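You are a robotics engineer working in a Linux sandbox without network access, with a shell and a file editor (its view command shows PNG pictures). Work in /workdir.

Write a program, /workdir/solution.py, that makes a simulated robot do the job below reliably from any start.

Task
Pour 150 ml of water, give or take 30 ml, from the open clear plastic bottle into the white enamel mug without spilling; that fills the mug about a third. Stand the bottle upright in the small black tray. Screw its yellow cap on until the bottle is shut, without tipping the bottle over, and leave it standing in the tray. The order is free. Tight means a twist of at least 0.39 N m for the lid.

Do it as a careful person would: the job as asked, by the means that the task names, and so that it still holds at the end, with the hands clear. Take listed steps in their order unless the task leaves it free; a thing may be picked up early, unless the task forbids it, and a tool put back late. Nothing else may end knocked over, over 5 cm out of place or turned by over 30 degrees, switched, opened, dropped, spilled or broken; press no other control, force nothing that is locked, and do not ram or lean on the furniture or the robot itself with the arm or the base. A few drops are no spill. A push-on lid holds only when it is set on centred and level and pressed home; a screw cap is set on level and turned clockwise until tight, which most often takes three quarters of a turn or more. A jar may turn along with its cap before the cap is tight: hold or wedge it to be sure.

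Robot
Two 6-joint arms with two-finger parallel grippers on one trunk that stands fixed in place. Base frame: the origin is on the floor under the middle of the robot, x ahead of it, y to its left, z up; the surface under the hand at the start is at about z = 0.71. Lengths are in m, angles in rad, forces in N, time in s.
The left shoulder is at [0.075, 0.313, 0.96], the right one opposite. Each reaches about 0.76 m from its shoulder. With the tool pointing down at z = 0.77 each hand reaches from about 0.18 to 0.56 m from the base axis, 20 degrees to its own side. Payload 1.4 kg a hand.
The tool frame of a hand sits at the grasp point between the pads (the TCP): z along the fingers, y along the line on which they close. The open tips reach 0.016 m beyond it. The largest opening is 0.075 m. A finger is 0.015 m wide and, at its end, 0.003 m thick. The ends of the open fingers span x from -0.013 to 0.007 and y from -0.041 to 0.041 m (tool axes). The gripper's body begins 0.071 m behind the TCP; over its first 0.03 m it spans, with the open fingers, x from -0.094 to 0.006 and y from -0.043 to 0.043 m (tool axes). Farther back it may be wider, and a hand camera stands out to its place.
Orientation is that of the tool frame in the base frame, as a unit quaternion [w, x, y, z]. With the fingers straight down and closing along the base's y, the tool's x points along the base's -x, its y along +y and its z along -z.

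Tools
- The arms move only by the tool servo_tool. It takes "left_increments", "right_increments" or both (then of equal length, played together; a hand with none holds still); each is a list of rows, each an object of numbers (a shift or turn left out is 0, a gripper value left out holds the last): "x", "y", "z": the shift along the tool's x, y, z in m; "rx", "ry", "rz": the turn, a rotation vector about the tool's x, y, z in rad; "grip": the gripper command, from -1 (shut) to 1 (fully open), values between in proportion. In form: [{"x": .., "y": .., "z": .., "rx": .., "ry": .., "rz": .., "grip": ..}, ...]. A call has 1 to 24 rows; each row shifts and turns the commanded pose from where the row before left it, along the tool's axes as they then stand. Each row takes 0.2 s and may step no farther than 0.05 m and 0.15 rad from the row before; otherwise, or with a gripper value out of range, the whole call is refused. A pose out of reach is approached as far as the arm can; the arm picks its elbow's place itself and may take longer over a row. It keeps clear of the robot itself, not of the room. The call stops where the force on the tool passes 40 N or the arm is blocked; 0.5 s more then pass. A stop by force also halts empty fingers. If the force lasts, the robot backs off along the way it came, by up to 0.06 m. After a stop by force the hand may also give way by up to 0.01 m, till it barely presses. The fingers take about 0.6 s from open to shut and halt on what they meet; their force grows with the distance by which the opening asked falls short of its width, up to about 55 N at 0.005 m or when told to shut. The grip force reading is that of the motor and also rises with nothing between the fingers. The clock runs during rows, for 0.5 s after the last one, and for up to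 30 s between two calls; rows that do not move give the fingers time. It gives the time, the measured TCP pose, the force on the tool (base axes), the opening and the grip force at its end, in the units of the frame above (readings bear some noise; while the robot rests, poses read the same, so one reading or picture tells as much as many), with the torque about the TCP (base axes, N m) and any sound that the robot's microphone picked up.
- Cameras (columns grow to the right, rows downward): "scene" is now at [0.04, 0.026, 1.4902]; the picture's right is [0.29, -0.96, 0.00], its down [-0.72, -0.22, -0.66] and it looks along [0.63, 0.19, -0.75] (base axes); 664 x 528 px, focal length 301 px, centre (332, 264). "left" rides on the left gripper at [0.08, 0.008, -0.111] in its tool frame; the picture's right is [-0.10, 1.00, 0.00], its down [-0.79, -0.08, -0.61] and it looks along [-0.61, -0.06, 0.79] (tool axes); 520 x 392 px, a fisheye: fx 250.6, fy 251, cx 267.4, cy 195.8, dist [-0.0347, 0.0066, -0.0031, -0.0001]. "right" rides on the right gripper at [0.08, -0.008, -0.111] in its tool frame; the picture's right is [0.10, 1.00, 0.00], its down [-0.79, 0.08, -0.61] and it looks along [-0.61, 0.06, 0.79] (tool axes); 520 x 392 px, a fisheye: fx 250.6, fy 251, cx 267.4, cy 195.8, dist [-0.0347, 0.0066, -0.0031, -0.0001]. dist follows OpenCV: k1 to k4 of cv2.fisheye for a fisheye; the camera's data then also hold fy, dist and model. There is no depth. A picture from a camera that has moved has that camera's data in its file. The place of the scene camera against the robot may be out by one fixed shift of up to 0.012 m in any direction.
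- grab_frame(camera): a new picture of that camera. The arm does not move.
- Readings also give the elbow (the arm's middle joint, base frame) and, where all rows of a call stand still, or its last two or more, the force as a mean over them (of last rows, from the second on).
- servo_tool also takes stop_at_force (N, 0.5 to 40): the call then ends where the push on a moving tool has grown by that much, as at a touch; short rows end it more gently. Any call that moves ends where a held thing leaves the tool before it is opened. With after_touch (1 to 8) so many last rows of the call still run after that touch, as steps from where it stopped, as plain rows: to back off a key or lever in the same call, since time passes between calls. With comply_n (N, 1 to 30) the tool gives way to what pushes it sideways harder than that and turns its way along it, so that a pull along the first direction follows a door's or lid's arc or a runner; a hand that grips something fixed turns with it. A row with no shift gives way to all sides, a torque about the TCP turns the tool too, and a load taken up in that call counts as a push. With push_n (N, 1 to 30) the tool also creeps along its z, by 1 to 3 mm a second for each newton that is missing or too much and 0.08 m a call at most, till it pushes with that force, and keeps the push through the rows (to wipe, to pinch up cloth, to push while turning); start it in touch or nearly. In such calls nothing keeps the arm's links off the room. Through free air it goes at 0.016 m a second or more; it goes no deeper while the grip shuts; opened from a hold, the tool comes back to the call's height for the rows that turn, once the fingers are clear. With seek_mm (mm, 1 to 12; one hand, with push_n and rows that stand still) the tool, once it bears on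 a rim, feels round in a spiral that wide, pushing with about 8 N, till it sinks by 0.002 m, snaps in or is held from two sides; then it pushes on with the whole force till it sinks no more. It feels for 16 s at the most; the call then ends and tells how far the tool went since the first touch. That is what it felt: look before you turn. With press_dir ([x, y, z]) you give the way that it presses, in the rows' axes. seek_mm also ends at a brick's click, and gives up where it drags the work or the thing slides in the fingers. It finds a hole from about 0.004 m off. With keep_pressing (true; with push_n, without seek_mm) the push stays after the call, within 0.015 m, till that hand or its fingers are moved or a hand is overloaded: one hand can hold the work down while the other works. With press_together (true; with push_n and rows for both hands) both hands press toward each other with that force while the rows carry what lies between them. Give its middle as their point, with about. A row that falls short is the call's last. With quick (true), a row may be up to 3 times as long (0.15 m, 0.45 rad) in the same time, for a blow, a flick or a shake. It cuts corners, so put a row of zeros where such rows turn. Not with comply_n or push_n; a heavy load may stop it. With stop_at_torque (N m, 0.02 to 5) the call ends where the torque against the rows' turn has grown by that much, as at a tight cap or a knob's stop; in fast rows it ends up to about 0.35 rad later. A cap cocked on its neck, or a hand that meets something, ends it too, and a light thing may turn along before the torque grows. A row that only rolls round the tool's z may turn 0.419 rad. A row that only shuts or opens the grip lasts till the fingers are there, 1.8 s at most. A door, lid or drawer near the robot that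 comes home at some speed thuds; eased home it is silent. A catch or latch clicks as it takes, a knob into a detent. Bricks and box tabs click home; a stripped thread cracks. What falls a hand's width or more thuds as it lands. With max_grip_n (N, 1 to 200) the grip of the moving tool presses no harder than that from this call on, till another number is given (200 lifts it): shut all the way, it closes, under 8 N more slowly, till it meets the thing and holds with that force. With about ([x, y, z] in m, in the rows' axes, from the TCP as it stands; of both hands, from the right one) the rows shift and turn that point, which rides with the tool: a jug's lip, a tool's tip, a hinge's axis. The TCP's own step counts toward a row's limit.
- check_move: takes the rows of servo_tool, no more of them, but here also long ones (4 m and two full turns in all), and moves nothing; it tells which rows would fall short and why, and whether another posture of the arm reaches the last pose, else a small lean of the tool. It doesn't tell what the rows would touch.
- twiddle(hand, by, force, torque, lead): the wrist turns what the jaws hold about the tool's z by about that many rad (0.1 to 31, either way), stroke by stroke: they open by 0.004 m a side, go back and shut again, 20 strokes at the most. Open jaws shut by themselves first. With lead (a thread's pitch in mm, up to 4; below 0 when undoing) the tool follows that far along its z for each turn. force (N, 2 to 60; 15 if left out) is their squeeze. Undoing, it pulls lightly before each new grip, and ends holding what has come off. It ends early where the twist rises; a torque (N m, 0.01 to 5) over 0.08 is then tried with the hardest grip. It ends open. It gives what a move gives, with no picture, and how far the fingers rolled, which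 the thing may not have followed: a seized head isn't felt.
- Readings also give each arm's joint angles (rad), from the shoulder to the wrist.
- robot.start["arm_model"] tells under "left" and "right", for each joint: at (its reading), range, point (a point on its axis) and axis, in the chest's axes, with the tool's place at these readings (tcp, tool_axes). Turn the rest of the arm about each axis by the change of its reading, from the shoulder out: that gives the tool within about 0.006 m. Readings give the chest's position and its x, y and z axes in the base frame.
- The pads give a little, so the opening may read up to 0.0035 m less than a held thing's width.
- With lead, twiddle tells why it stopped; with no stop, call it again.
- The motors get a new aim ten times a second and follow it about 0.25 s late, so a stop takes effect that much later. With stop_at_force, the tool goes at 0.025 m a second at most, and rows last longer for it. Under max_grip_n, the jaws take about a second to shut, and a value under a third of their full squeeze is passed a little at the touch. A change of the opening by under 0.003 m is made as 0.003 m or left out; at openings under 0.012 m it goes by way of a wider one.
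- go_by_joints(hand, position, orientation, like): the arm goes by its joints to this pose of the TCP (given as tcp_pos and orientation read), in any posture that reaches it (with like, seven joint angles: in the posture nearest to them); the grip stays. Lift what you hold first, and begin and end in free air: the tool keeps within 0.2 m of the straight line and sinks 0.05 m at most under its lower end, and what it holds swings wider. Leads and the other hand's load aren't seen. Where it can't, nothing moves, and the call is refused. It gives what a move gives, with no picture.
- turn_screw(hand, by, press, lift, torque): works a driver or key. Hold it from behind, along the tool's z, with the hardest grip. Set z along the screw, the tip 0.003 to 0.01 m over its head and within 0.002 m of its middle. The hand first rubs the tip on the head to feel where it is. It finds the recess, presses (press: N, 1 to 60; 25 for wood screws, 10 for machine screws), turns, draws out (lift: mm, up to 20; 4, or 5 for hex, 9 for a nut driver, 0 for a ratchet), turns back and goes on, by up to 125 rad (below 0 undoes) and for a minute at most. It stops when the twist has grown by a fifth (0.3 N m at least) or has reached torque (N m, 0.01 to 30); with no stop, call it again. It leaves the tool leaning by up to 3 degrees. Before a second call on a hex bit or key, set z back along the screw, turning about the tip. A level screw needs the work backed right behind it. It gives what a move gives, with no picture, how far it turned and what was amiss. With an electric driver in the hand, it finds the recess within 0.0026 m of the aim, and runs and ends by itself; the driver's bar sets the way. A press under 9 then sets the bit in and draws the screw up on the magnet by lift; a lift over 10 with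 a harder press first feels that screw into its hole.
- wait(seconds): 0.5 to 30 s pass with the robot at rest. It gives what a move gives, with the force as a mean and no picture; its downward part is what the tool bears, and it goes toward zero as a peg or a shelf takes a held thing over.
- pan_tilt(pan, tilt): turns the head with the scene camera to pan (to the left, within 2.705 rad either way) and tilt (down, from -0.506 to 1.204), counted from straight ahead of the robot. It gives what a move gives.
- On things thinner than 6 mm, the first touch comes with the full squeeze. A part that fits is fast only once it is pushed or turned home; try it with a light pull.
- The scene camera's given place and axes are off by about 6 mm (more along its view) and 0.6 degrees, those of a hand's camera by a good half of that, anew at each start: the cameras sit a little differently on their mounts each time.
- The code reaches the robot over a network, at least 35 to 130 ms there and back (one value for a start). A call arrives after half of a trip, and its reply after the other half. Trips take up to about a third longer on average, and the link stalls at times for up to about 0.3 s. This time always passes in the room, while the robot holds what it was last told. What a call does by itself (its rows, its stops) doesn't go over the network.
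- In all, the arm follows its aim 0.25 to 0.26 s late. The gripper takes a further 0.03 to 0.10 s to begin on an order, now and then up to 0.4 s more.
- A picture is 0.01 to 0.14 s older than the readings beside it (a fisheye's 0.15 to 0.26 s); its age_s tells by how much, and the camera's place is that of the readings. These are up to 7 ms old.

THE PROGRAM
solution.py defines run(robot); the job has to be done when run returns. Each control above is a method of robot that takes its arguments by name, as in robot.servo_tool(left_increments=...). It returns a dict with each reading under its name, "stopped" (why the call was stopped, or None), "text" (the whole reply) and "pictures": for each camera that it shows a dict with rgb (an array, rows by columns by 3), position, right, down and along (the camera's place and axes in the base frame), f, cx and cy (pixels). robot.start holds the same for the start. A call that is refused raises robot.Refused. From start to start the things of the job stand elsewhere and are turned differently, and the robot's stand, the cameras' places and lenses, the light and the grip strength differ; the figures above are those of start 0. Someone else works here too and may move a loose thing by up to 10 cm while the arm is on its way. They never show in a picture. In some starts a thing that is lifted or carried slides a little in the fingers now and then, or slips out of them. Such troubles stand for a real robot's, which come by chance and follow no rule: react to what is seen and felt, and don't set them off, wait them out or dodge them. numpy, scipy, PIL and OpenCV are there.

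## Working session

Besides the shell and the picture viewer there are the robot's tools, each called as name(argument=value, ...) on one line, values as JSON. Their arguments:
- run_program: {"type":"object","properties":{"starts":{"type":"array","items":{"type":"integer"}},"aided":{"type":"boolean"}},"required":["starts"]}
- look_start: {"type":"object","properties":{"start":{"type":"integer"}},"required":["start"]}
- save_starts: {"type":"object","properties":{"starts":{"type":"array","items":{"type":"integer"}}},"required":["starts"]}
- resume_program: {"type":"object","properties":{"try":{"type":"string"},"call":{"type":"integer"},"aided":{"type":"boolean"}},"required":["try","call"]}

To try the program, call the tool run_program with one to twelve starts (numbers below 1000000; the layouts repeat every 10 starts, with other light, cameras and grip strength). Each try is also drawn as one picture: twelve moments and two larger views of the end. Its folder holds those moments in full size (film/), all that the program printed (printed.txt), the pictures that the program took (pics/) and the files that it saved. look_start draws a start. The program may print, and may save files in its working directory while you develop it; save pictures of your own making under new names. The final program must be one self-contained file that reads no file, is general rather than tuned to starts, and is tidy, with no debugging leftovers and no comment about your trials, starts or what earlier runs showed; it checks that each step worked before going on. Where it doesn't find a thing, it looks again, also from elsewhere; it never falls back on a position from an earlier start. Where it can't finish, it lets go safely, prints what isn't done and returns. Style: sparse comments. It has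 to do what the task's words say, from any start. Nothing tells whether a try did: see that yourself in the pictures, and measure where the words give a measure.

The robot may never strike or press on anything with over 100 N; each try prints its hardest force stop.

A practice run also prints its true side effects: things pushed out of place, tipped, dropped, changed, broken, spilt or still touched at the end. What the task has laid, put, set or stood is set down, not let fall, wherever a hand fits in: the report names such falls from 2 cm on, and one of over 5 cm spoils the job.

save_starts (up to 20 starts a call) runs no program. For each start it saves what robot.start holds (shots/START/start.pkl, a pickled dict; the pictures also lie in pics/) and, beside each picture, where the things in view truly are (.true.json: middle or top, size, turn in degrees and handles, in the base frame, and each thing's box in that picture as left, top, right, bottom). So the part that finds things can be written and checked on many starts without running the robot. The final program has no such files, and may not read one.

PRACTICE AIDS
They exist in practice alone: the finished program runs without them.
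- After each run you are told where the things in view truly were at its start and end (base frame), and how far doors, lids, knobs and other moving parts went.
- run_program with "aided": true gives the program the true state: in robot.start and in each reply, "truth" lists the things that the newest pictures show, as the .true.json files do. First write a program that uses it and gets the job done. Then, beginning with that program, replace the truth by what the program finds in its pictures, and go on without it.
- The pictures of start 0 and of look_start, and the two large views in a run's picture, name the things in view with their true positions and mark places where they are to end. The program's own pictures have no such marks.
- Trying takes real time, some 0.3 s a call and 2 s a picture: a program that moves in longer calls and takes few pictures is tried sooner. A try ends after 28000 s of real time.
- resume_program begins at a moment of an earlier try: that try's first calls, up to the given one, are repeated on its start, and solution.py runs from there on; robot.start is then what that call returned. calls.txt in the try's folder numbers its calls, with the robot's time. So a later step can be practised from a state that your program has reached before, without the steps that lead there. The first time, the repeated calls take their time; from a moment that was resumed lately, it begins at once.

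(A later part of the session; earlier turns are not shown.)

```bash
cd /workdir; cat dev/arm.py dev/room.py
```

```text
STIFFNESS = np.array([70.0, 70.0, 70.0, 11.0, 10.0, 10.0])
FRICTION_LAG = np.array([3.0, 9.0, 7.5, 7.0, 7.0, 5.0]) * 1e-3


def jacobian(base, q):
    frames = chain(base, q)
    axes = np.array([UP] + [f[:3, k] for f, k in zip(frames, (1, 1, 1, 2, 0))])
    points = np.array([base] + [f[:3, 3] for f in frames[:5]])
    return np.c_[np.cross(axes, frames[-1][:3, 3] - points), axes].T


def gap(a, b):
    return np.linalg.norm(a[:3, 3] - b[:3, 3]), np.linalg.norm(turn_vector(a[:3, :3].T @ b[:3, :3]))


class Trouble(Exception):
    pass


class Arm:
    """Commands run ahead of the wanted pose by what the soft joints lose to friction and load."""

    def __init__(self, rig, side):
        self.rig, self.side, self.inward = rig, side, -1 if side == 'left' else 1
        shoulder = rig.state['arm_model'][side]['point'][0]
        self.base = self.read_base = np.array(rig.state['chest position']) + [shoulder[0], shoulder[1], 0.0]
        self.zero = np.zeros(6)
        self.aim = self.goal = self.tool
        self.lag, self.bias = np.zeros(6), np.zeros(6)
        self.weight, self.load_point, self.held = 0.0, np.zeros(3), None
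        picture = rig.state['pictures'][side]
        self.given_mount = self.mount = inverse(self.tool) @ View(picture).place
        self.mount_support = 0.0
        self.check_mount(picture)

    def read(self, name):
        return self.rig.state[self.side + '_' + name]

    @property
    def tool(self):
        w, x, y, z = self.read('orientation')
        read = pose(self.read('tcp_pos'), Rotation.from_quat([x, y, z, w]).as_matrix())
        return chain(self.base, joints_for(self.read_base, read)[0] + self.zero)[-1]

    @property
    def opening(self):
        return self.read('gripper_width')

    def align(self, seen, pivot, known, upright=False):
        """Corrects the readings so that a thing, as this hand has it, is at the known point (and upright)."""
        thing, goal = inverse(self.tool) @ seen, inverse(self.tool) @ self.goal
        for _ in range(2 * upright):
            spins = jacobian(self.base, self.joints(self.tool))[3:5, 3:]
            self.zero[3:] += np.linalg.pinv(spins) @ np.cross((self.tool @ thing)[:3, 2], UP)[:2]
        self.goal = self.tool @ goal
        self.shift_base(known - apply(self.tool @ thing, pivot * UP))
        note('align', self.side, (self.base - self.read_base) * 1000, self.zero[3:] / DEG)  #D
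        return self.tool @ thing

    def shift_base(self, shift):
        self.base, self.aim, self.goal = self.base + shift, shifted(self.aim, shift), shifted(self.goal, shift)

    def check_mount(self, picture):
        """The open fingertips show how the camera really sits on the hand."""
        if self.mount_support < 0.85 and self.opening > 0.074:
            fingers, support = locate(View(picture, self.given_mount), finger_outline, np.eye(4), 0.008, 0.006)
            note('mount', self.side, fingers[:3, 3] * 1000, support)  #D
            if support.mean() > max(self.mount_support, 0.55):
                self.mount, self.mount_support = inverse(fingers) @ self.given_mount, support.mean()

    def look(self, at_rest=True):
        if at_rest:
            self.rig.call('wait', seconds=0.5)
        picture = self.rig.call('grab_frame', camera=self.side)['pictures'][self.side]
        if at_rest:
            self.check_mount(picture)
        return View(picture, self.tool @ self.mount)

    def see_held(self, view, name, spread, lean):
        """Sees where the held thing now sits; it can only slide along the pads and turn between them."""
        held = find(view.within(self.tool), name, self.held, [spread, 0.002, spread], [0.012, lean, 0.012])
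        if held is not None:
            x = unit(np.cross([0, 1, 0], held[:3, 2]))
            self.held = pose(held[:3, 3], np.array([x, np.cross(held[:3, 2], x), held[:3, 2]]).T)
        return held is not None

    def balls(self):
        return arm_balls(self.base, self.tool, self.opening)

    def joints(self, t):
        return joints_for(self.base, t)[0]

    def bearing(self, p):
        return np.arctan2(p[1] - self.base[1], p[0] - self.base[0])

    def sag(self, q):
        lever = chain(self.base, q)[-1][:3, :3] @ self.load_point
        return jacobian(self.base, q).T @ np.r_[UP, np.cross(lever, UP)] / STIFFNESS

    def strain(self):
        return self.joints(self.aim) + self.zero - self.joints(self.tool) - self.lag

    def borne(self):
        sag = self.sag(self.joints(self.tool))
        return sag @ self.strain() / (sag @ sag)

    def move(self, *poses, speed=0.2, rate=0.6, weight=None, ramp=6.0, track=True, grip=None):
        last = self.tool if track else self.goal
        q = self.joints(last)
        if track:
            self.weight = self.borne() if self.weight else 0.0
            self.bias = self.strain() - self.weight * self.sag(q)
        weight = self.weight if weight is None else weight
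        path = []
        for t in poses:
            far, turned = gap(last, t)
            count = int(np.ceil(max(far / speed, turned / rate, abs(weight - self.weight) / ramp, 1e-6) / 0.2))
            path += [blend(last, t, (k + 1) / count) for k in range(count)]
            last = t
        rows = []
        for t, load in zip(path, np.linspace(self.weight, weight, len(path) + 1)[1:]):
            step = self.joints(t) - q
            q = q + step
            self.lag = np.clip(self.lag + 5 * step, -FRICTION_LAG, FRICTION_LAG)
            self.bias = self.bias * np.exp(-np.abs(step).max() / 0.3)
            aim = q - self.zero + self.lag + self.bias + load * self.sag(q)
            rows += self.rows_to(chain(self.base, np.clip(aim, JOINT_LOW + 0.01, JOINT_HIGH - 0.01))[-1])
        self.goal, self.weight = last, weight
        if grip is not None:
            rows[0]['grip'] = grip
        self.play(rows)

    def rows_to(self, t):
        far, turned = gap(self.aim, t)
        count, start, rows = int(max(far / 0.049, turned / 0.149)) + 1, self.aim, []
        for k in range(count):
            ahead = blend(start, t, (k + 1) / count)
            step = inverse(self.aim) @ ahead
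            rows.append(dict(zip(('x', 'y', 'z', 'rx', 'ry', 'rz'), np.r_[step[:3, 3], turn_vector(step[:3, :3])].tolist())))
            self.aim = ahead
        return rows

    def play(self, rows, **options):
        fell_short = False
        for i in range(0, len(rows), 24):
            reply = self.rig.call('servo_tool', **{self.side + '_increments': rows[i:i + 24]}, **options)
            fell_short |= 'out of reach' in reply['text']
            if reply['stopped']:
                self.weight *= 'left the tool' not in reply['stopped']
                self.goal, self.lag = self.tool, np.clip(-self.weight * self.sag(self.joints(self.tool)), -FRICTION_LAG, FRICTION_LAG)
                self.reckon_aim()
                raise Trouble(f'the {self.side} arm stopped: {reply["stopped"]}')
        if fell_short:
            self.reckon_aim()

    def reckon_aim(self):
        q = self.joints(self.tool)
        self.aim, self.bias = chain(self.base, q - self.zero + self.lag + self.weight * self.sag(q))[-1], np.zeros(6)

    def settle(self, t, within=0.0015, tries=3):
        for _ in range(tries):
            far, turned = gap(self.tool, t)
            note(f'      settle {far * 1000:.1f}', (self.joints(t) - self.joints(self.tool)) * 1000, 'lead', (self.strain() + self.lag) * 1000, 'lag', self.lag * 1000)  #D
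            if far + 0.05 * turned < within:
                break
            self.move(t, speed=0.05)
        else:  #D
            note(f'      settle {gap(self.tool, t)[0] * 1000:.1f}', (self.joints(t) - self.joints(self.tool)) * 1000, 'lead', (self.strain() + self.lag) * 1000, 'lag', self.lag * 1000, 'end')  #D

    def relax(self, **options):
        self.move(pose(self.tool[:3, 3], self.goal[:3, :3]), weight=0.0, track=False, **options)

    def grip(self, value, **options):
        self.play([{'grip': value}], **options)


FINGER_BALLS = np.array([
    (0.002, 0.001, 0.012, 0.005), (0.0, 0.004, -0.006, 0.007), (-0.02, 0.004, -0.006, 0.006),
    (-0.004, 0.009, -0.028, 0.01), (-0.03, 0.009, -0.026, 0.01), (-0.052, 0.009, -0.032, 0.008),
    (-0.002, 0.02, -0.051, 0.01), (-0.03, 0.02, -0.051, 0.01), (-0.058, 0.02, -0.051, 0.01), (-0.087, 0.02, -0.051, 0.011)])
PALM_BALLS = np.array([(x, y, -0.067, 0.018) for x in (-0.012, -0.044, -0.076) for y in (-0.03, 0, 0.03)]
                      + [(-0.044, 0, z, 0.033) for z in (-0.105, -0.135, -0.165, -0.19)])
CAMERA_BALLS = np.array([(0.01, 0, -0.125, 0.01), (0.045, 0, -0.122, 0.01), (0.083, 0, -0.119, 0.016)])
SOLIDS = {'bottle': ((0.033, 0.15), (0.025, 0.17), (0.017, 0.213)), 'mug': ((0.045, 0.08), (0.052, 0.07)), 'cap': ((0.016, 0.013),)}


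def placed(t, balls):
    return np.c_[apply(t, balls[:, :3]), balls[:, 3]]


def hand_balls(opening):
    finger = FINGER_BALLS + [0, opening / 2, 0, 0]
    return np.r_[finger, finger * [1, -1, 1, 1], PALM_BALLS]


def arm_balls(base, t, opening):
    frames = chain(base, joints_for(base, t)[0])
    motor = placed(frames[2], np.array([(WRIST, 0, 0.055, 0.034), (WRIST, 0, 0.09, 0.034)]))
    forearm = np.c_[np.linspace(frames[1][:3, 3], frames[2][:3, 3], 7), np.full(7, 0.045)]
    return np.r_[placed(t, np.r_[hand_balls(opening), CAMERA_BALLS]), motor, forearm]


def bottle_balls(place):
    heights = np.linspace(0.02, 0.2, 8)
    return placed(place, np.c_[np.outer(heights, UP), np.interp(heights, [0.14, 0.19], [0.035, 0.017])])


def gap_between(a, b):
    return np.min(np.linalg.norm(a[:, None, :3] - b[:, :3], axis=-1) - a[:, 3:] - b[:, 3])


def gap_to(balls, name, place):
    p = apply(inverse(place), balls[:, :3])
    if name == 'tray':
        beyond = [np.c_[np.abs(p[:, :2]) - TRAY_HALF, p[:, 2] - TRAY_HEIGHT]]
    else:
        beyond = [np.c_[np.hypot(p[:, 0], p[:, 1]) - radius, p[:, 2] - top] for radius, top in SOLIDS[name]]
    return min(np.min(np.linalg.norm(np.maximum(d, 0), axis=1) + np.minimum(d.max(1), 0) - balls[:, 3]) for d in beyond)


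def sight_gap(eye, points, balls):
    """How wide the lines of sight from eye to points pass by the balls."""
    lines, centres = points - eye, balls[:, :3] - eye
    along = np.clip(lines @ centres.T / (lines ** 2).sum(-1, keepdims=True), 0, 1)
    return np.min(np.linalg.norm(along[..., None] * lines[..., None, :] - centres, axis=-1) - balls[:, 3], axis=(-1, -2))


GRIP_HEIGHT, LIP_RADIUS, CARRY_HEIGHT, CAP_OPENING = 0.108, 0.0125, 0.10, 0.045
GRIP_ON_BOTTLE = pose([0.004, 0, GRIP_HEIGHT], tool_axes(0, 12 * DEG))


def grip_on_cap(pitch):
    axes = tool_axes(0, pitch)
    return pose(0.0025 * UP - axes @ [0.007, 0, 0.016], axes)


def headed(place, yaw):
    y = unit(np.cross(place[:3, 2], heading(yaw)))
    return pose(place[:3, 3], np.array([np.cross(y, place[:3, 2]), y, place[:3, 2]]).T)


def yaw_of(t):
    return np.arctan2(-t[0, 1], t[1, 1])


def pouring(mug, yaw, side, tilt):
    """The bottle's pose at this tilt, with its lip over the mug from well before any water comes."""
    toward = heading(yaw + side * np.pi / 2)
    axes = turn(tilt * np.cross(UP, toward)) @ turn(yaw * UP)
    short = 0.012 + 0.105 * max(0.0, np.sin(50 * DEG) - np.sin(tilt))
    height = max(MUG_HEIGHT + 0.07, CARRY_HEIGHT + BOTTLE_HEIGHT * np.cos(tilt) + 0.02 * np.sin(tilt))
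    return pose(mug + height * UP - short * toward - axes @ [0, side * LIP_RADIUS, BOTTLE_HEIGHT], axes)


class Planner:
    """Chooses poses by their ease: the least room (m) left to things, to the arm's limits and to its strength."""

    def __init__(self):
        self.things = {}

    def room(self, balls, skip=(), floor=TABLE, others=None):
        gaps = [gap_to(balls, name, place) for name, place in self.things.items() if name not in skip]
        body = balls[2 * len(FINGER_BALLS):]
        gaps.append(np.min(body[:, 2] - body[:, 3]) - floor)
        return min(gaps + ([] if others is None else [gap_between(balls, others) - 0.01]))

    def ease(self, arm, poses, opening=0.075, weight=0.0, **surroundings):
        least = 0.03
        for t in poses:
            q, margin = joints_for(arm.base, t)
            least = min(least, 2 * margin - 0.01)
            if least < -0.02:
                break
            droop = weight and weight * np.linalg.norm(jacobian(arm.base, q)[:3] @ arm.sag(q))
            least = min(least, 2.5 * (0.056 - droop), self.room(arm_balls(arm.base, t, opening), **surroundings))
        return least

    def bottle_grip(self, arm, bottle, weight, offsets=np.linspace(-0.7, 0.7, 15)):
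        plans = []
        for offset in offsets:
            yaw = arm.bearing(bottle[:3, 3]) + offset
            grip = pose(bottle[:3, 3], turn(yaw * UP)) @ GRIP_ON_BOTTLE
            way = [shifted(grip, up * UP - back * heading(yaw)) for back, up in ((0, 0), (0.045, 0), (0.08, 0.01), (0.16, 0.06))]
            ease = min(self.ease(arm, way, skip=('bottle',)), self.ease(arm, [shifted(grip, 0.05 * UP)], weight=weight, skip=('bottle',)))
            plans.append((ease - 0.005 * abs(offset), yaw))
        return max(plans)

    def pour(self, arm, weight):
        mug, plans = self.things['mug'][:3, 3], []
        for offset in np.linspace(-0.2, 1.0, 13):
            yaw = arm.bearing(mug) - arm.inward * offset
            way = [pouring(mug, yaw, arm.inward, tilt * DEG) @ GRIP_ON_BOTTLE for tilt in (0, 40, 70, 85, 97)]
            plans.append((self.ease(arm, way, 0.06, weight, skip=('bottle',)) - 0.004 * abs(offset - 0.5), yaw))
        return max(plans)

    def cap_grip(self, arm, skip=()):
        cap, neck, plans = self.things['cap'][:3, 3], self.things['tray'][:3, 3] + 0.23 * UP, []
        for pitch in np.arange(37, 59, 3) * DEG:
            turning = pose(neck, turn((arm.bearing(neck) + 0.35) * UP)) @ grip_on_cap(pitch)
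            reach = 2 * joints_for(arm.base, turning)[1]
            for offset in np.linspace(-1.0, 1.0, 21):
                yaw = arm.bearing(cap) + offset
                grip = pose(cap, turn(yaw * UP)) @ grip_on_cap(pitch)
                ease = self.ease(arm, [grip @ pose([0, 0, -back]) for back in (0, 0.04, 0.08, 0.12)], CAP_OPENING, skip=('cap', *skip))
                plans.append((min(ease, reach) - 0.004 * abs(offset) - 0.02 * abs(pitch - 52 * DEG), yaw, pitch))
        return max(plans)

    def screwing(self, holder, capper):
        bottle, plans = self.things['bottle'], []
        for offset in np.linspace(-0.6, 0.6, 9):
            ease, hold_yaw = self.bottle_grip(holder, bottle, 0, [offset])
            others = arm_balls(holder.base, pose(bottle[:3, 3], turn(hold_yaw * UP)) @ GRIP_ON_BOTTLE, 0.06)
            others = others[np.hypot(*(others[:, :2] - bottle[:2, 3]).T) > 0.06]
            for middle, stroke in grid(np.linspace(-0.6, 0.6, 9), [40 * DEG, 60 * DEG]):
                yaws = capper.bearing(bottle[:3, 3]) + middle - spaced(stroke / 2, 3)
                way = [pose(bottle[:3, 3] + 0.215 * UP, turn(yaw * UP)) @ inverse(capper.held) for yaw in yaws]
                both = min(ease, self.ease(capper, way, CAP_OPENING, skip=('bottle',), others=others))
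                plans.append((both - 0.004 * (abs(offset) + abs(middle)) + 0.02 * stroke, hold_yaw, yaws[0], stroke))
        return max(plans)

    def viewpoint(self, arm, points, others, screens, slope, skip=()):
        """A pose from which the hand's camera sees all points, looking down on the first at about this slope."""
        random, count = np.random.default_rng(1), 40000
        bearing = arm.bearing(points[0])
        away, down = bearing + random.uniform(-0.6, 0.6, count), slope + random.uniform(-0.1, 0.1, count)
        distance = random.uniform(0.18, 0.5, count)
        eyes = points[0] + distance[:, None] * (np.outer(np.sin(down), UP) - np.cos(down)[:, None] * heading(away))
        angles = random.uniform([bearing - 1.0, 0.0, -1.9], [bearing + 1.0, 1.4, 1.9], (count, 3))
        axes = Rotation.from_euler('ZYX', angles).as_matrix() @ LEVEL_TOOL
        lens = arm.mount[:3, 3]
        local = (points - eyes[:, None]) @ axes + lens
        rays = unit(local - lens) @ arm.mount[:3, :3]
        good = np.flatnonzero(((rays[..., 2] > 0.68) & (rays[..., 1] > -0.57) & (rays[..., 1] < 0.15)).all(1))
        merits = -0.2 * distance - 0.04 * np.abs(down - slope) + 0.02 * rays[..., 2].min(1)
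        clear = sight_gap(lens, local[good], hand_balls(0.075))
        merits[good] += np.minimum(clear, 0.02)
        good = good[clear > 0.006]
        best = (-np.inf, arm.tool)
        for k in good[np.argsort(-merits[good])]:
            if merits[k] + 0.03 < best[0]:
                break
            t = pose(eyes[k] - axes[k] @ lens, axes[k])
            if joints_for(arm.base, t)[1] > 0.008:
                ease = min(self.ease(arm, [t], floor=TABLE + 0.15, skip=skip), self.ease(arm, [t], others=others, skip=skip) * 2 - 0.03,
                           sight_gap(eyes[k], points[:1], screens))
                best = max(best, (merits[k] + ease, t), key=lambda plan: plan[0])
        return best[1]

    def view_of_mug(self, watcher, arm, yaw):
        mug = self.things['mug']
        bottles = [pouring(mug[:3, 3], yaw, arm.inward, tilt * DEG) for tilt in (0, 40, 65, 85)]
        moving = [np.r_[arm_balls(arm.base, b @ GRIP_ON_BOTTLE, 0.06), bottle_balls(b)] for b in bottles]
        points = apply(mug, np.r_[[0.07 * UP, 0 * UP], circle(0.045, MUG_HEIGHT, 6)])
        return self.viewpoint(watcher, points, np.concatenate(moving), moving[-1], 43 * DEG, ('bottle',))

    def route(self, arm, t, opening, **surroundings):
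        """Tool poses along the freest of some ways that rise at the start and sink at the end."""
        start, end = arm.joints(arm.tool), arm.joints(t)
        ends = min(self.ease(arm, [arm.tool, t], opening, **surroundings), 0.025)
        best = (-np.inf, [t])
        for lifts in sorted(grid(*[np.arange(4) * 0.17] * 2).tolist(), key=sum):
            raised = [np.clip(q + lift * np.array([0, -1, 0, 1, 0, 0]), JOINT_LOW + 0.06, JOINT_HIGH - 0.06) for q, lift in zip((start, end), lifts)]
            knots = [start, *raised, end]
            legs = [[chain(arm.base, q)[-1] for q in np.linspace(a, b, int(np.abs(b - a).max() / 0.07) + 2)[1:]] for a, b in zip(knots, knots[1:])]
            ease = self.ease(arm, sum(legs, []), opening, **surroundings)
            if gap(legs[1][0], legs[1][-1])[0] > 0.1:
                ease = min(ease, self.ease(arm, legs[1], opening, floor=TABLE + 0.16, **surroundings))
            best = max(best, (ease, sum(legs, [])), key=lambda plan: plan[0])
            if ease > ends - 0.003:
                break
        return best[1]
```

```bash
cd /workdir; sed -n 1,300p dev/job.py
```

```text
WANTED_ML, TIGHT = 150.0, 0.5
BOTTLE_GRIP, CAP_GRIP, CAP_OPEN = 30, 40, CAP_OPENING / 0.0375 - 1
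FULL_WEIGHT = 4.8
ML_PER_DEGREE = ((50, 64, 68, 72, 76, 80, 84, 92, 98), (2.0, 3.0, 4.5, 7.5, 13.0, 19.0, 23.0, 20.0, 10.0))


class Rig(Planner):
    """The robot, what its hands hold and where the things are."""

    def __init__(self, robot):
        super().__init__()
        self.robot, self.state = robot, dict(robot.start)
        self.arms = Arm(self, 'left'), Arm(self, 'right')
        self.holder = self.capper = None
        self.cap_on, self.doubted = False, set()

    def call(self, name, **arguments):
        reply = getattr(self.robot, name)(**arguments)
        self.state.update(reply)
        return reply

    def other(self, arm):
        return self.arms[arm is self.arms[0]]

    def obstacles(self, arm):
        other = self.other(arm)
        return np.r_[other.balls(), bottle_balls(other.tool @ other.held)] if other is self.holder else other.balls()

    def travel(self, arm, t, grip=None):
        skip = ('bottle',) * bool(self.holder and self.holder.weight) + ('cap',) * bool(self.capper or self.cap_on)
        arm.move(*self.route(arm, t, arm.opening, skip=skip, others=self.obstacles(arm)), speed=0.24, rate=0.72, grip=grip)

    def park(self, arm):
        home = pose([0.33, -0.4 * arm.inward, 1.02], tool_axes(0, 50 * DEG))
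        if gap(arm.tool, home)[0] > 0.05:
            self.travel(arm, home, grip=None if arm is self.capper else 1)

    def withdraw(self, arm, grip=1):
        """Opens the hand and draws it straight back."""
        arm.relax()
        arm.grip(grip)
        arm.held, arm.load_point = None, np.zeros(3)
        self.holder, self.capper = (None if a is arm else a for a in (self.holder, self.capper))
        arm.move(arm.tool @ pose([0, 0, -0.06]), speed=0.08)
        arm.move(shifted(arm.goal, 0.05 * (UP - heading(yaw_of(arm.goal)))))

    def shape(self, name):
        return 'capped ' + name if self.cap_on and name in ('bottle', 'ring') else name

    def survey(self, *names):
        """Finds things with the head's camera, and with the hands' cameras if it can't."""
        missing = list(names)
        for arm in self.arms:
            if arm is not self.holder:
                self.park(arm)
        for view in self.overviews():
            for name in list(missing):
                avoid = [ball for arm in self.arms for ball in arm.balls() if np.linalg.norm(ball[:3] - view.eye) > 0.3]
                if name == 'cap':
                    avoid += [np.r_[apply(self.things['bottle'], RING_HEIGHT * UP), 0.025], np.r_[apply(self.things['mug'], 0.04 * UP), 0.04]]
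                place = scan(view, self.shape(name), avoid)
                if place is not None:
                    self.things[name] = place
                    missing.remove(name)
            if not missing:
                break
        else:
            raise Trouble('cannot find the ' + ' or the '.join(missing))
        if 'bottle' in names and self.in_tray():
            self.things['bottle'] = shifted(self.things['bottle'], TRAY_FLOOR * UP)

    def head_view(self):
        return View(self.call('grab_frame', camera='scene')['pictures']['scene'])

    def overviews(self):
        for pan, tilt in ((0.05, 0.9), (-0.1, 1.0)):
            self.call('pan_tilt', pan=pan, tilt=tilt)
            yield self.head_view()
        for spread in (0.45, 0.0, 0.85):
            for arm in self.arms:
                if arm is not self.holder:
                    yaw = arm.inward * spread
                    self.travel(arm, pose(arm.base + 0.44 * heading(yaw) + 0.06 * UP, tool_axes(yaw, 62 * DEG)))
                    view = arm.look()
                    self.park(arm)
                    yield view

    def in_tray(self):
        offset = apply(inverse(self.things['tray']), self.things['bottle'][:3, 3])[:2]
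        return (np.abs(offset) < np.array(TRAY_HALF) - BOTTLE_RADIUS + 0.012).all()

    def see(self, arm, name, guess, spread, lean):
        place = find(arm.look(), self.shape(name), guess, spread, lean)
        if place is None:
            raise Trouble(f'the {arm.side} camera does not see the {name} where it should be')
        return place

    def align(self, arm, name, spread):
        """Makes the arm's readings agree with where the thing is known to stand."""
        known, pivot = self.things[name], SHAPES[name][1]
        try:
            seen = self.see(arm, name, known, spread, 0.06)
            seen = arm.align(seen, pivot, apply(known, pivot * UP), upright=name == 'bottle')
            if np.hypot(*(arm.base - arm.read_base)[:2]) > 0.04 and name not in self.doubted:
                self.doubted.add(name)
                raise Trouble(f'the {name} seems to have been moved')
        except Trouble:
            arm.shift_base(arm.read_base - arm.base)
            raise
        return seen


class Carrying(Rig):
    """Takes the bottle up, carries it and stands it in the tray."""
    bottle_weight, taken_from = FULL_WEIGHT, None

    def look_round(self, *more):
        if self.holder:
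            self.hold_aside()
            self.survey('tray', 'mug', *more)
        else:
            self.survey('tray', 'bottle', 'mug', *more)

    def grip_bottle(self, arm, yaw):
        def stand_off(back, up):
            return shifted(headed(bottle, yaw) @ GRIP_ON_BOTTLE, up * UP - back * heading(yaw))

        bottle = self.things['bottle']
        self.travel(arm, stand_off(0.16, 0.06), grip=1)
        self.align(arm, 'bottle', 0.04)
        try:
            arm.move(stand_off(0.075, 0.01), speed=0.12)
            self.align(arm, 'bottle', 0.015)
            arm.move(stand_off(0.045, 0), speed=0.06)
            arm.settle(arm.goal)
            arm.move(stand_off(0, 0), speed=0.05)
            for _ in range(2):
                bottle = headed(self.see(arm, 'label', bottle, 0.008, 0.015), yaw)
                far, turned = gap(arm.tool, stand_off(0, 0))
                if far < 0.003 and turned < 0.04:
                    break
                arm.settle(stand_off(0, 0))
            arm.grip(-1, max_grip_n=BOTTLE_GRIP)
            tell(arm, 'gripped')  #D
            if not 0.053 < arm.opening < 0.068:
                raise Trouble('the fingers did not close on the bottle')
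        except Trouble:
            self.withdraw(arm)
            raise
        arm.held = inverse(arm.tool) @ bottle
        arm.held[1, 3] -= apply(arm.held, GRIP_HEIGHT * UP)[1]
        arm.load_point = apply(arm.held, 0.075 * UP)
        self.holder, self.taken_from = arm, self.things['bottle']

    def measure_bottle(self, view):
        """Gives how far the bottle has slid in the fingers."""
        arm = self.holder
        if arm.opening < 0.05:
            raise Trouble('the bottle has left the fingers')
        if not any(arm.see_held(view, 'held bottle', spread, 0.08) for spread in (0.012, 0.025)):
            return np.inf
        arm.load_point = apply(arm.held, 0.075 * UP)
        note('    in hand', inverse(arm.held)[:3, 3] * 1000, turn_vector((arm.held @ GRIP_ON_BOTTLE)[:3, :3]) / DEG)  #D
        return gap(inverse(arm.held), GRIP_ON_BOTTLE)[0]

    def lift_bottle(self):
        arm = self.holder
        try:
            arm.move(arm.tool, weight=0.85 * self.bottle_weight, ramp=3.0)
            arm.move(shifted(arm.goal, 0.03 * UP), speed=0.06, track=False)
            if self.measure_bottle(arm.look()) > 0.012:
                raise Trouble('the bottle slid in the fingers')
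        except Trouble:
            self.set_down(self.taken_from[2, 3])
            raise
        inward = -heading(arm.bearing(arm.goal[:3, 3]))
        arm.move(shifted(arm.tool, 0.02 * UP), speed=0.06)
        rise = TABLE + CARRY_HEIGHT - (arm.goal @ arm.held)[2, 3]
        arm.move(shifted(arm.goal, rise * UP), shifted(arm.goal, rise * UP + 0.03 * inward), speed=0.1)
        self.bottle_weight = arm.borne()
        tell(arm, 'lifted')  #D

    def set_down(self, floor, within=np.inf):
        arm = self.holder
        if arm.weight:
            arm.move(shifted(arm.tool, min(0.0, floor - (arm.tool @ arm.held)[2, 3]) * UP), speed=0.02)
            tell(arm, 'touch')  #D
            if (arm.tool @ arm.held)[2, 3] > floor + within:
                self.measure_bottle(arm.look())
            if (arm.tool @ arm.held)[2, 3] > floor + within:
                arm.move(shifted(arm.goal, 0.06 * UP), speed=0.05, track=False)
                arm.shift_base(arm.read_base - arm.base)
                raise Trouble('the bottle meets something above the floor of the tray')
            arm.relax(ramp=2.0)
            arm.relax()
        tell(arm, 'down')  #D
        self.things['bottle'] = pose((arm.tool @ arm.held)[:3, 3] * [1, 1, 0] + floor * UP)
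        self.withdraw(arm)

    def carry(self, *places, **options):
        arm = self.holder
        arm.move(*[place @ inverse(arm.held) for place in places], **options)

    def carry_upright(self, foot, yaw, lean=0.0):
        arm = self.holder
        now = arm.tool @ arm.held
        here = pose(now[:3, 3], turn(yaw_of(now) * UP))
        there, rise = pose(foot, turn(yaw * UP) @ turn([0, lean, 0])), foot[2] - now[2, 3]
        if gap(now, there)[0] > 0.015:
            self.carry(*[shifted(here, rise * UP)] * int(rise > 0.015), there, speed=0.12, rate=0.5)

    def hold_aside(self):
        """Holds the bottle out of the way, leaning so that the head's camera sees its neck."""
        arm = self.holder
        self.park(self.other(arm))
        self.carry_upright(arm.base * [1, 1, 0] + 0.42 * heading(0.2 * arm.inward) + (TABLE + 0.13) * UP, 0.4 * arm.inward, -0.15)
        self.measure_bottle(arm.look())
        self.things['bottle'] = arm.tool @ arm.held

    def sight_neck(self, view, spread):
        arm = self.holder
        felt = arm.tool @ arm.held
        ring = find(view, self.shape('ring'), felt, [spread, spread, 0.001], 0.01)
        if ring is not None:
            arm.align(felt, RING_HEIGHT, apply(ring, RING_HEIGHT * UP))
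        return ring is not None

    def stand_bottle(self):
        """Sets the held bottle down in the tray, guided by the head's camera."""
        arm = self.holder
        self.look_round()
        sighted = self.sight_neck(self.head_view(), 0.04)
        tray = shifted(self.things['tray'], TRAY_FLOOR * UP)
        yaw = self.bottle_grip(arm, tray, self.bottle_weight)[1]
        self.carry_upright(tray[:3, 3] + CARRY_HEIGHT * UP, yaw)
        self.measure_bottle(arm.look())
        self.sight_neck(self.head_view(), 0.015 if sighted else 0.03)
        for height, speed in ((0.05, 0.06), (0.01, 0.03)):
            self.carry(pose(tray[:3, 3] + height * UP, turn(yaw * UP)), speed=speed)
            tell(arm, 'over tray')  #D
        self.set_down(tray[2, 3], 0.016)

    def take_bottle(self, arm):
        if self.holder is self.other(arm):
            self.stand_bottle()
            self.look_round()
        if not self.holder:
            self.grip_bottle(arm, self.bottle_grip(arm, self.things['bottle'], self.bottle_weight)[1])
            self.lift_bottle()

    def put_bottle_in_tray(self):
        for _ in range(3):
            if self.holder:
                self.stand_bottle()
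            self.look_round()
            if self.in_tray():
                return
            free = [arm for arm in self.arms if arm is not self.capper]
            self.take_bottle(max(free, key=lambda arm: self.bottle_grip(arm, self.things['bottle'], self.bottle_weight)))
        raise Trouble('the bottle does not stay in the tray')


class Pouring(Carrying):
    """One hand tilts the bottle by small steps while the other hand's camera watches the level in the mug."""
    gauge, volume, tilt, flowing_at = None, 0.0, 0.0, 0.0

    def fill_mug(self):
        self.look_round()
        grips = {arm: 0.03 if arm is self.holder else self.bottle_grip(arm, self.things['bottle'], self.bottle_weight)[0] for arm in self.arms}
        pours = {arm: self.pour(arm, self.bottle_weight)[0] for arm in self.arms}
        note('plans', [(a.side, round(grips[a], 3), round(pours[a], 3)) for a in self.arms])  #D
        arm = max(self.arms, key=lambda a: max(min(grips[a], pours[a]), pours[a] - 0.012))
        if grips[arm] < min(0.008, grips[self.other(arm)]):
            self.take_bottle(self.other(arm))
        self.take_bottle(arm)
        watcher, yaw = self.other(arm), self.pour(arm, self.bottle_weight)[1]
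        self.park(watcher)
        self.carry_upright(pouring(self.things['mug'][:3, 3], yaw, arm.inward, 0)[:3, 3], yaw)
        if self.measure_bottle(arm.look()) > 0.015:
            self.stand_bottle()
            raise Trouble('the bottle has slid too far to pour')
        self.travel(watcher, self.view_of_mug(watcher, arm, yaw))
        self.pour_water(arm, watcher, yaw)
        if self.volume < WANTED_ML - 15:
            raise Trouble('there is too little water in the mug')

    def pour_water(self, arm, watcher, yaw):
        def tilt_to(tilt, **options):
            tilts = np.linspace(self.tilt, tilt, int(abs(tilt - self.tilt) / 8) + 2)[1:]
            self.tilt = tilt
            self.carry(*[pouring(mug[:3, 3], yaw, arm.inward, t * DEG) for t in tilts], **options)

        def watch(at_rest=True):
            view = watcher.look(at_rest)
            still = find(view, 'mug', watched, 0.008, 0.02)
            if still is None or gap(still, headed(watched, yaw_of(still)))[0] > 0.012:
                raise Trouble('the mug is no longer where it was')
            poured(arm, mug, self, arm.inward)  #D
```

```bash
cd /workdir; sed -n 301,600p dev/job.py; cat dev/dbg.py
```

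```text
            return view, still

        mug = self.things['mug']
        watched = self.see(watcher, 'mug', mug, 0.04, 0.06)
        try:
            seen = None
            for tilt in (46, 56):
                tilt_to(tilt, speed=0.1, rate=0.4)
                view = arm.look()
                self.measure_bottle(view)
                seen = find(view, 'mug', mug, 0.04 if seen is None else 0.015, 0.06)
                if seen is not None:
                    mug = turned_about(seen, apply(arm.tool @ arm.held, BOTTLE_HEIGHT * UP), np.cross(seen[:3, 2], UP))
            if seen is None:
                raise Trouble('cannot see the mug beside the bottle')
            self.gauge = self.gauge or Gauge(*watch())
            self.meter(tilt_to, watch)
            tilt_to(self.tilt - 12, speed=0.1, rate=0.5)
            self.volume = self.gauge.read(*watch()) or self.volume
            note('final volume', self.volume)  #D
        finally:
            tilt_to(0, speed=0.12, rate=0.4)
        self.bottle_weight = arm.borne()

    def meter(self, tilt_to, watch):
        loads, rise = [], 0.0
        if self.volume:
            tilt_to(max(self.tilt, self.flowing_at - 5), speed=0.05, rate=0.3)
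        while self.volume + 1.2 * rise < WANTED_ML and self.tilt < 100:
            step = np.clip(0.2 * (WANTED_ML + 10 - self.volume) - 0.5 * rise, 2.0, 12.0)
            tilt_to(self.tilt + min(5.0, step / np.interp(self.tilt, *ML_PER_DEGREE)), speed=0.05, rate=0.3)
            loads.append(self.holder.borne())
            if len(loads) % 4 == 0:
                self.measure_bottle(self.holder.look(False))
            last, seen = self.volume, self.gauge.read(*watch(False))
            lost = 102 * (np.mean(loads[:8]) - np.mean(loads[-6:]))
            if seen > max(last - 20, 0):
                self.volume = seen
            elif last > 40 or lost > 110:
                self.volume = max(last + step, 110 * (lost > 110))
            rise = np.clip(self.volume - last, 0, 15)
            self.flowing_at = self.tilt
            note('      volume', round(self.volume), 'seen', round(seen), 'step', round(step, 1), 'lost', round(lost))  #D


class Capping(Carrying):
    """One hand holds the bottle in the tray while the other sets the cap on and screws it down."""
    screwed, cap_grasp, screwer, neck = 0.0, None, None, None

    def fetch_cap(self):
        self.look_round('cap')
        standing, self.things['bottle'] = self.things['bottle'], shifted(self.things['tray'], TRAY_FLOOR * UP)
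        plans = [(self.cap_grip(arm, ('bottle',) * aside)[0] - aside * (0.002 if self.holder is self.other(arm) else 0.008), k, aside)
                 for k, arm in enumerate(self.arms) for aside in (False, True)]
        note('cap plans', [(round(float(p[0]), 3), *p[1:]) for p in plans])  #D
        _, k, aside = max(plans)
        arm, self.things['bottle'] = self.arms[k], standing
        if aside and self.holder is not self.other(arm):
            self.take_bottle(self.other(arm))
            self.look_round('cap')
        elif self.holder and not aside:
            self.stand_bottle()
            self.look_round('cap')
        self.pick_cap(arm, ('bottle',) * aside)

    def pick_cap(self, arm, skip):
        def stand_off(back):
            return pose(cap[:3, 3], turn(yaw * UP)) @ grip_on_cap(pitch) @ pose([0, 0, -back])

        cap = self.things['cap']
        for spread in (0.04, 0.02):
            ease, yaw, pitch = self.cap_grip(arm, skip)
            note('cap grip', ease, yaw / DEG, pitch / DEG)  #D
            self.travel(arm, shifted(stand_off(0.12), 0.02 * UP), grip=CAP_OPEN)
            self.align(arm, 'cap', spread)
        arm.held = self.cap_grasp = inverse(grip_on_cap(pitch))
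        try:
            for back, spread in ((0.04, 0.012), (0.015, 0.006)):
                arm.move(stand_off(back), speed=0.08)
                seen = find(arm.look(), 'cap', pose(cap[:3, 3]), spread, 0.04)
                cap = cap if seen is None else seen
            arm.move(stand_off(0), speed=0.03)
            self.pinch_cap(arm, arm.goal)
            arm.move(arm.tool @ pose([0, 0, -0.025]), speed=0.05)
            if not self.measure_cap(arm, arm.look(), 0.012, 0.08) or gap(arm.held, self.cap_grasp)[0] > 0.006:
                arm.move(arm.goal @ pose([0, 0, 0.025]), speed=0.03)
                raise Trouble('the cap does not sit well in the fingers')
        except Trouble:
            self.withdraw(arm, CAP_OPEN)
            raise
        self.capper = self.screwer = arm
        arm.move(arm.goal @ pose([0, 0, -0.095]), speed=0.1)

    def pinch_cap(self, arm, t):
        arm.settle(t, 0.0035, 5)
        if gap(arm.tool, t)[0] > 0.006:
            raise Trouble('the fingers do not get to the cap')
        arm.grip(-1, max_grip_n=CAP_GRIP)
        tell(arm, 'cap gripped')  #D
        if not 0.026 < arm.opening < 0.035:
            raise Trouble('the fingers did not close on the cap')

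    def measure_cap(self, arm, view, spread, lean):
        if arm.opening < 0.026:
            raise Trouble('the cap has left the fingers')
        seen = arm.see_held(view, 'cap', spread, lean)
        note('    cap in hand', seen, (inverse(self.cap_grasp) @ arm.held)[:3, 3] * 1000, turn_vector((inverse(self.cap_grasp) @ arm.held)[:3, :3]) / DEG)  #D
        return seen

    def put_cap_down(self):
        arm = self.capper
        spots = self.things['cap'][:3, 3] + grid([0, -0.04], [0, -0.05, 0.05], [0])
        poses = [pose(spot, turn((arm.bearing(spot) + offset) * UP)) @ inverse(arm.held) for spot in spots for offset in spaced(1.0, 11)]
        t = max(poses, key=lambda t: self.ease(arm, [t, t @ pose([0, 0, -0.1])], CAP_OPENING, skip=('cap',), others=self.obstacles(arm)))
        self.travel(arm, shifted(t @ pose([0, 0, -0.08]), 0.02 * UP))
        arm.move(shifted(t, 0.02 * UP), speed=0.08)
        arm.move(shifted(t, -0.012 * UP), speed=0.03)
        self.withdraw(arm, CAP_OPEN)

    def close_bottle(self):
        if not self.capper and not self.cap_on:
            self.fetch_cap()
        self.put_bottle_in_tray()
        arm, holder, bottle = self.screwer, self.other(self.screwer), self.things['bottle']
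        arm.held = arm.held if self.capper else self.cap_grasp
        ease, hold_yaw, yaw, stroke = self.screwing(holder, arm)
        note('screwing', ease, hold_yaw / DEG, yaw / DEG, stroke / DEG)  #D
        stand_off = shifted(headed(bottle, yaw), 0.255 * UP - 0.11 * heading(yaw)) @ inverse(arm.held)
        self.travel(arm, stand_off, grip=None if self.capper else CAP_OPEN)
        self.align(arm, 'bottle', 0.04)
        arm.move(stand_off, speed=0.1)
        self.align(arm, 'bottle', 0.012)
        if self.capper and not self.measure_cap(arm, arm.look(), 0.012, 0.15):
            self.put_cap_down()
            raise Trouble('the cap has slid in the fingers')
        self.grip_bottle(holder, hold_yaw)
        try:
            if self.cap_on:
                self.neck = bottle
                arm.move(self.on_neck(yaw) @ pose([0, 0, -0.045]), speed=0.08)
                self.sight_ring(arm, 0.012)
                arm.move(self.on_neck(yaw), speed=0.04)
                self.grip_on_neck(arm, yaw)
            else:
                self.seat_cap(arm, bottle, yaw)
            self.tighten(arm, yaw, stroke)
        finally:
            if self.cap_on:
                self.withdraw(arm, CAP_OPEN)
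            else:
                arm.move(turned_about(shifted(arm.tool, 0.025 * UP), bottle[:3, 3], 0.3 * UP), stand_off, speed=0.06, weight=0.0)
            self.park(arm)
            self.withdraw(holder)
            self.park(holder)

    def seat_cap(self, arm, bottle, yaw):
        """Sets the cap on the neck and turns it until it sinks into the thread."""
        def over(height, turned=0.0):
            return shifted(headed(bottle, yaw + turned), height * UP + trim) @ inverse(arm.held)

        def miss():
            view = arm.look()
            self.measure_cap(arm, view, 0.002, 0.015)
            ring = find(view, 'ring', bottle, 0.008, 0.01)
            if ring is None:
                raise Trouble('cannot see the cap over the neck')
            offset = apply(ring, RING_HEIGHT * UP) - (arm.tool @ arm.held)[:3, 3]
            seated(arm, offset * [1, 1, 0], RING_HEIGHT - offset[2], yaw)  #D
            return offset * [1, 1, 0], RING_HEIGHT - offset[2]

        trim = np.zeros(3)
        arm.move(over(0.24), speed=0.08)
        offset, height = miss()
        bottle = pose((arm.tool @ arm.held)[:3, 3] + offset - height * UP)
        for nudge in (0, 0.002, -0.002, 0, 0.004, -0.004):
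            for _ in range(4):
                arm.bias = np.zeros(6)
                arm.move(over(0.232, 0.25), speed=0.06, track=False)
                arm.move(over(0.218), speed=0.03, rate=0.4, track=False)
                offset, height = miss()
                offset = offset + nudge * heading(yaw)
                trim = trim + offset * (0.5 if np.linalg.norm(offset) < 0.001 else 0.9) - 0.7 * (height - 0.218) * UP
                if np.linalg.norm(offset) < 0.0013:
                    break
            arm.move(over(0.211, -0.05), speed=0.02, track=False, weight=-2.5)
            for turned in (0.35, 0.65):
                arm.move(over(0.209, -turned), rate=0.4, track=False)
                if miss()[1] < BOTTLE_HEIGHT - 0.0035:
                    self.cap_on, self.screwed, self.neck = True, turned, pose((arm.tool @ arm.held)[:3, 3] - CAP_SEAT * UP)
                    return
            arm.move(over(0.232, -turned), speed=0.04, weight=0.0, track=False)
        raise Trouble('the cap does not find the thread')

    def on_neck(self, yaw):
        return shifted(headed(self.neck, yaw), (CAP_SEAT - 0.001) * UP) @ inverse(self.cap_grasp)

    def sight_ring(self, arm, spread):
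        ring = find(arm.look(), 'ring', self.neck, spread, 0.02)
        if ring is not None:
            self.neck = pose(apply(ring, RING_HEIGHT * UP) - RING_HEIGHT * UP)

    def grip_on_neck(self, arm, yaw):
        self.sight_ring(arm, 0.007)
        arm.held = self.cap_grasp
        self.pinch_cap(arm, self.on_neck(yaw))
        arm.move(arm.tool, weight=-1.0, track=False)

    def twist_cap(self, arm, angle, **options):
        end, centre = arm.goal, (arm.goal @ arm.held)[:3, 3]
        arm.move(*[turned_about(end, centre, a * UP) for a in np.linspace(0, angle, int(abs(angle) / 0.18) + 2)[1:]], track=False, **options)

    def regrip_cap(self, arm, yaw):
        arm.move(arm.tool, weight=0.0, track=False)
        arm.grip(CAP_OPEN)
        yaws = np.linspace(yaw_of(arm.goal), yaw, 8)[1:]
        arm.bias = np.zeros(6)
        arm.move(*[self.on_neck(a) for a in yaws], rate=0.7, track=False)
        self.grip_on_neck(arm, yaw)

    def tighten(self, arm, yaw, stroke):
        running = []
        while self.screwed < 4 * np.pi:
            turned, twist = yaw - yaw_of(arm.goal), arm.read('wrist_torque')[2]
            excess = twist - min(np.median(running) if len(running) > 2 else np.inf, 0.2)
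            screwed(arm, self.other(arm), self.screwed, twist, excess)  #D
            if excess > TIGHT and self.screwed > 2.2:
                return
            if excess > TIGHT:
                self.take_cap_off(arm, yaw, stroke)
                raise Trouble('the cap went on crooked')
            if excess < 0.1 and turned > 0.1:
                running.append(twist)
            step = 0.175 if excess < 0.12 else 0.06
            if turned + step > stroke + (0.02 if excess < 0.12 else 0.2):
                self.regrip_cap(arm, yaw)
            self.twist_cap(arm, -step, rate=0.45)
            self.screwed += step
        raise Trouble('the cap does not get tight')

    def take_cap_off(self, arm, yaw, stroke):
        while True:
            turned = yaw - yaw_of(arm.goal)
            self.twist_cap(arm, turned, rate=0.45, weight=0.0)
            self.screwed -= turned
            if self.screwed < -0.5:
                break
            self.regrip_cap(arm, yaw - stroke)
        self.cap_on, self.capper = False, arm


class Job(Pouring, Capping):
    def attempt(self, step, tries=6):
        for _ in range(tries):
            try:
                self.let_go_of_lost_things()
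                step()
                return True
            except (Trouble, self.robot.Refused) as trouble:
                print(f'Trouble: {trouble}.')
                note('TROUBLE', trouble)  #D
        return False

    def let_go_of_lost_things(self):
        if self.capper and self.capper.opening < 0.026:
            self.withdraw(self.capper, CAP_OPEN)
        if self.holder and (self.holder.opening < 0.05 or not self.holder.weight):
            self.withdraw(self.holder)

    def free_hands(self):
        if self.holder and not self.attempt(self.stand_bottle, 2):
            self.carry_upright(self.taken_from[:3, 3] + CARRY_HEIGHT * UP, self.holder.bearing(self.taken_from[:3, 3]))
            self.set_down(self.taken_from[2, 3])
        if self.capper:
            self.put_cap_down()
        for arm in self.arms:
            self.park(arm)


def run(robot):
    job = Job(robot)
    steps = (('pour the water', job.fill_mug), ('screw the cap on', job.close_bottle),
             ('stand the bottle in the tray', job.put_bottle_in_tray))
    for k, (_, step) in enumerate(steps):
        if not job.attempt(step):
            job.attempt(job.free_hands, 2)
            print('Not done: ' + '; '.join(name for name, _ in steps[k:]) + '.')
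            return
    print(f'Done: about {job.volume:.0f} ml are in the mug and the shut bottle stands in the tray.')


import pickle, traceback
np.set_printoptions(precision=2, suppress=True, linewidth=200)
DBG = dict(shots=[], truth={}, job=None, calls=0)
NAMES = dict({'held bottle': 'water bottle', 'capped bottle': 'water bottle', 'capped ring': 'water bottle'}, bottle='water bottle', label='water bottle', ring='water bottle', mug='enamel mug', cap='lid', tray='small tray')
_call = Job.call

def dbg_call(self, name, **a):
    DBG['job'] = self
    r = _call(self, name, **a)
    DBG['calls'] += 1
    if r.get('stopped') or r.get('sound'): note('!!', name, r.get('stopped'), r.get('sound'))
    if 'out of reach' in r['text']: note('!! short', [l for l in r['text'].split('\n') if 'out of reach' in l])
    for t in r.get('truth') or []: DBG['truth'][t['name']] = t
    if name == 'grab_frame':
        side = a['camera']
        DBG['shots'].append(dict(tag='', camera=side, pic=r['pictures'][side], truth=r.get('truth'), fits=[], call=DBG['calls'],
                                 state={k: v for k, v in self.state.items() if k not in ('pictures', 'truth', 'text', 'arm_model')}))
    return r
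Job.call = dbg_call

LOG = open('log.txt', 'w')
def note(*a):
    j = DBG['job']
    print(f"[{j.state['time_s']:.0f}s c{DBG['calls']} p{len(DBG['shots']) - 1}]" if j else '', *a, file=LOG, flush=True)

def true_of(name):
    return next((t for t in DBG['shots'][-1]['truth'] or [] if t['name'] == NAMES[name]), None)

def keep(view, name, place, guess=None):
    s = DBG['shots'][-1]; s['place'] = view.place; s['fits'].append((name, place, guess)); s['tag'] += name + ' '

def found(view, name, place, support, guess, strayed, spread, lean):
    keep(view, name, place, guess); DBG['shots'][-1].setdefault('args', []).append((name, guess, spread, lean, place, support))
    p = SHAPES[name][1] * UP
    note(' ', name, apply(place, p) * 1000, 'moved', (apply(place, p) - apply(guess, p)) * 1000, 'sup', support, f'stray {strayed.max():.1f}')

def scanned(view, name, place, score, support):
    keep(view, name, place)
    t = true_of(name)
    note('  scan', name, place[:2, 3] * 1000, f'score {score:.2f}', support, t and 'err', t and (place[:2, 3] - t['centre'][:2]) * 1000)

def gauged(view, profile, heights, level, contrast):
    DBG['shots'][-1]['gauge'] = (profile, heights, level, contrast)
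    note(f'    level {level * 1000:.1f} contrast {contrast:.3f}')

def tell(arm, tag, *more):
    t = DBG['truth'].get('water bottle')
    note(tag, arm.side, arm.tool[:3, 3] * 1000, 'err', (arm.tool[:3, 3] - arm.goal[:3, 3]) * 1000, f'W {arm.borne():.2f} lead {gap(arm.aim, arm.tool)[0] * 1000:.0f} w {arm.opening}', *more, t and ('true', t['centre'], t['tilt']))

def poured(arm, mug, job, side):
    b, m = true_of('bottle'), true_of('mug')
    felt = arm.tool @ arm.held
    lip = apply(felt, [0, side * LIP_RADIUS, BOTTLE_HEIGHT]) - mug[:3, 3]
    true = ''
    if b and m:
        ax = unit(felt[:3, 2] * [1, 1, 0]); t = b['tilt'] * DEG
        true = (np.array(b['centre']) + .1065 * (ax * np.sin(t) + UP * np.cos(t)) + LIP_RADIUS * (ax * np.cos(t) - UP * np.sin(t)) - (np.array(m['centre'][:2] + [TABLE]) - .0153 * heading(m['yaw'] * DEG))) * 1000
    note(f'tilt {job.tilt:.1f} read {np.arccos(felt[2, 2]) / DEG:.1f} true {b and b["tilt"]} lip', lip * 1000, 'true', true, f'W {arm.borne():.2f} lead {gap(arm.aim, arm.tool)[0] * 1000:.0f}')

def seated(arm, offset, height, yaw):
    b, c = true_of('bottle'), true_of('cap')
    F = np.array([heading(yaw), heading(yaw + np.pi / 2)])
    note('seat', F @ offset * 1000, f'h {height * 1000:.1f} z {arm.tool[2, 3] * 1000:.1f}', b and c and ('true', F @ (np.array(b['centre']) - c['centre']) * 1000, round((c['centre'][2] - b['centre'][2] + .1) * 1000), c['tilt'], b['tilt']))

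def screwed(arm, holder, total, twist, excess):
    note(f'screw {total / DEG:.0f} T {twist} ex {excess:.2f} hold {holder.read("wrist_torque")[2]} w {arm.opening} z {arm.tool[2, 3] * 1000:.1f}')

_run = run
def run(robot):
    try:
        _run(robot)
    finally:
        pickle.dump(DBG['shots'], open('shots.pkl', 'wb'))
```

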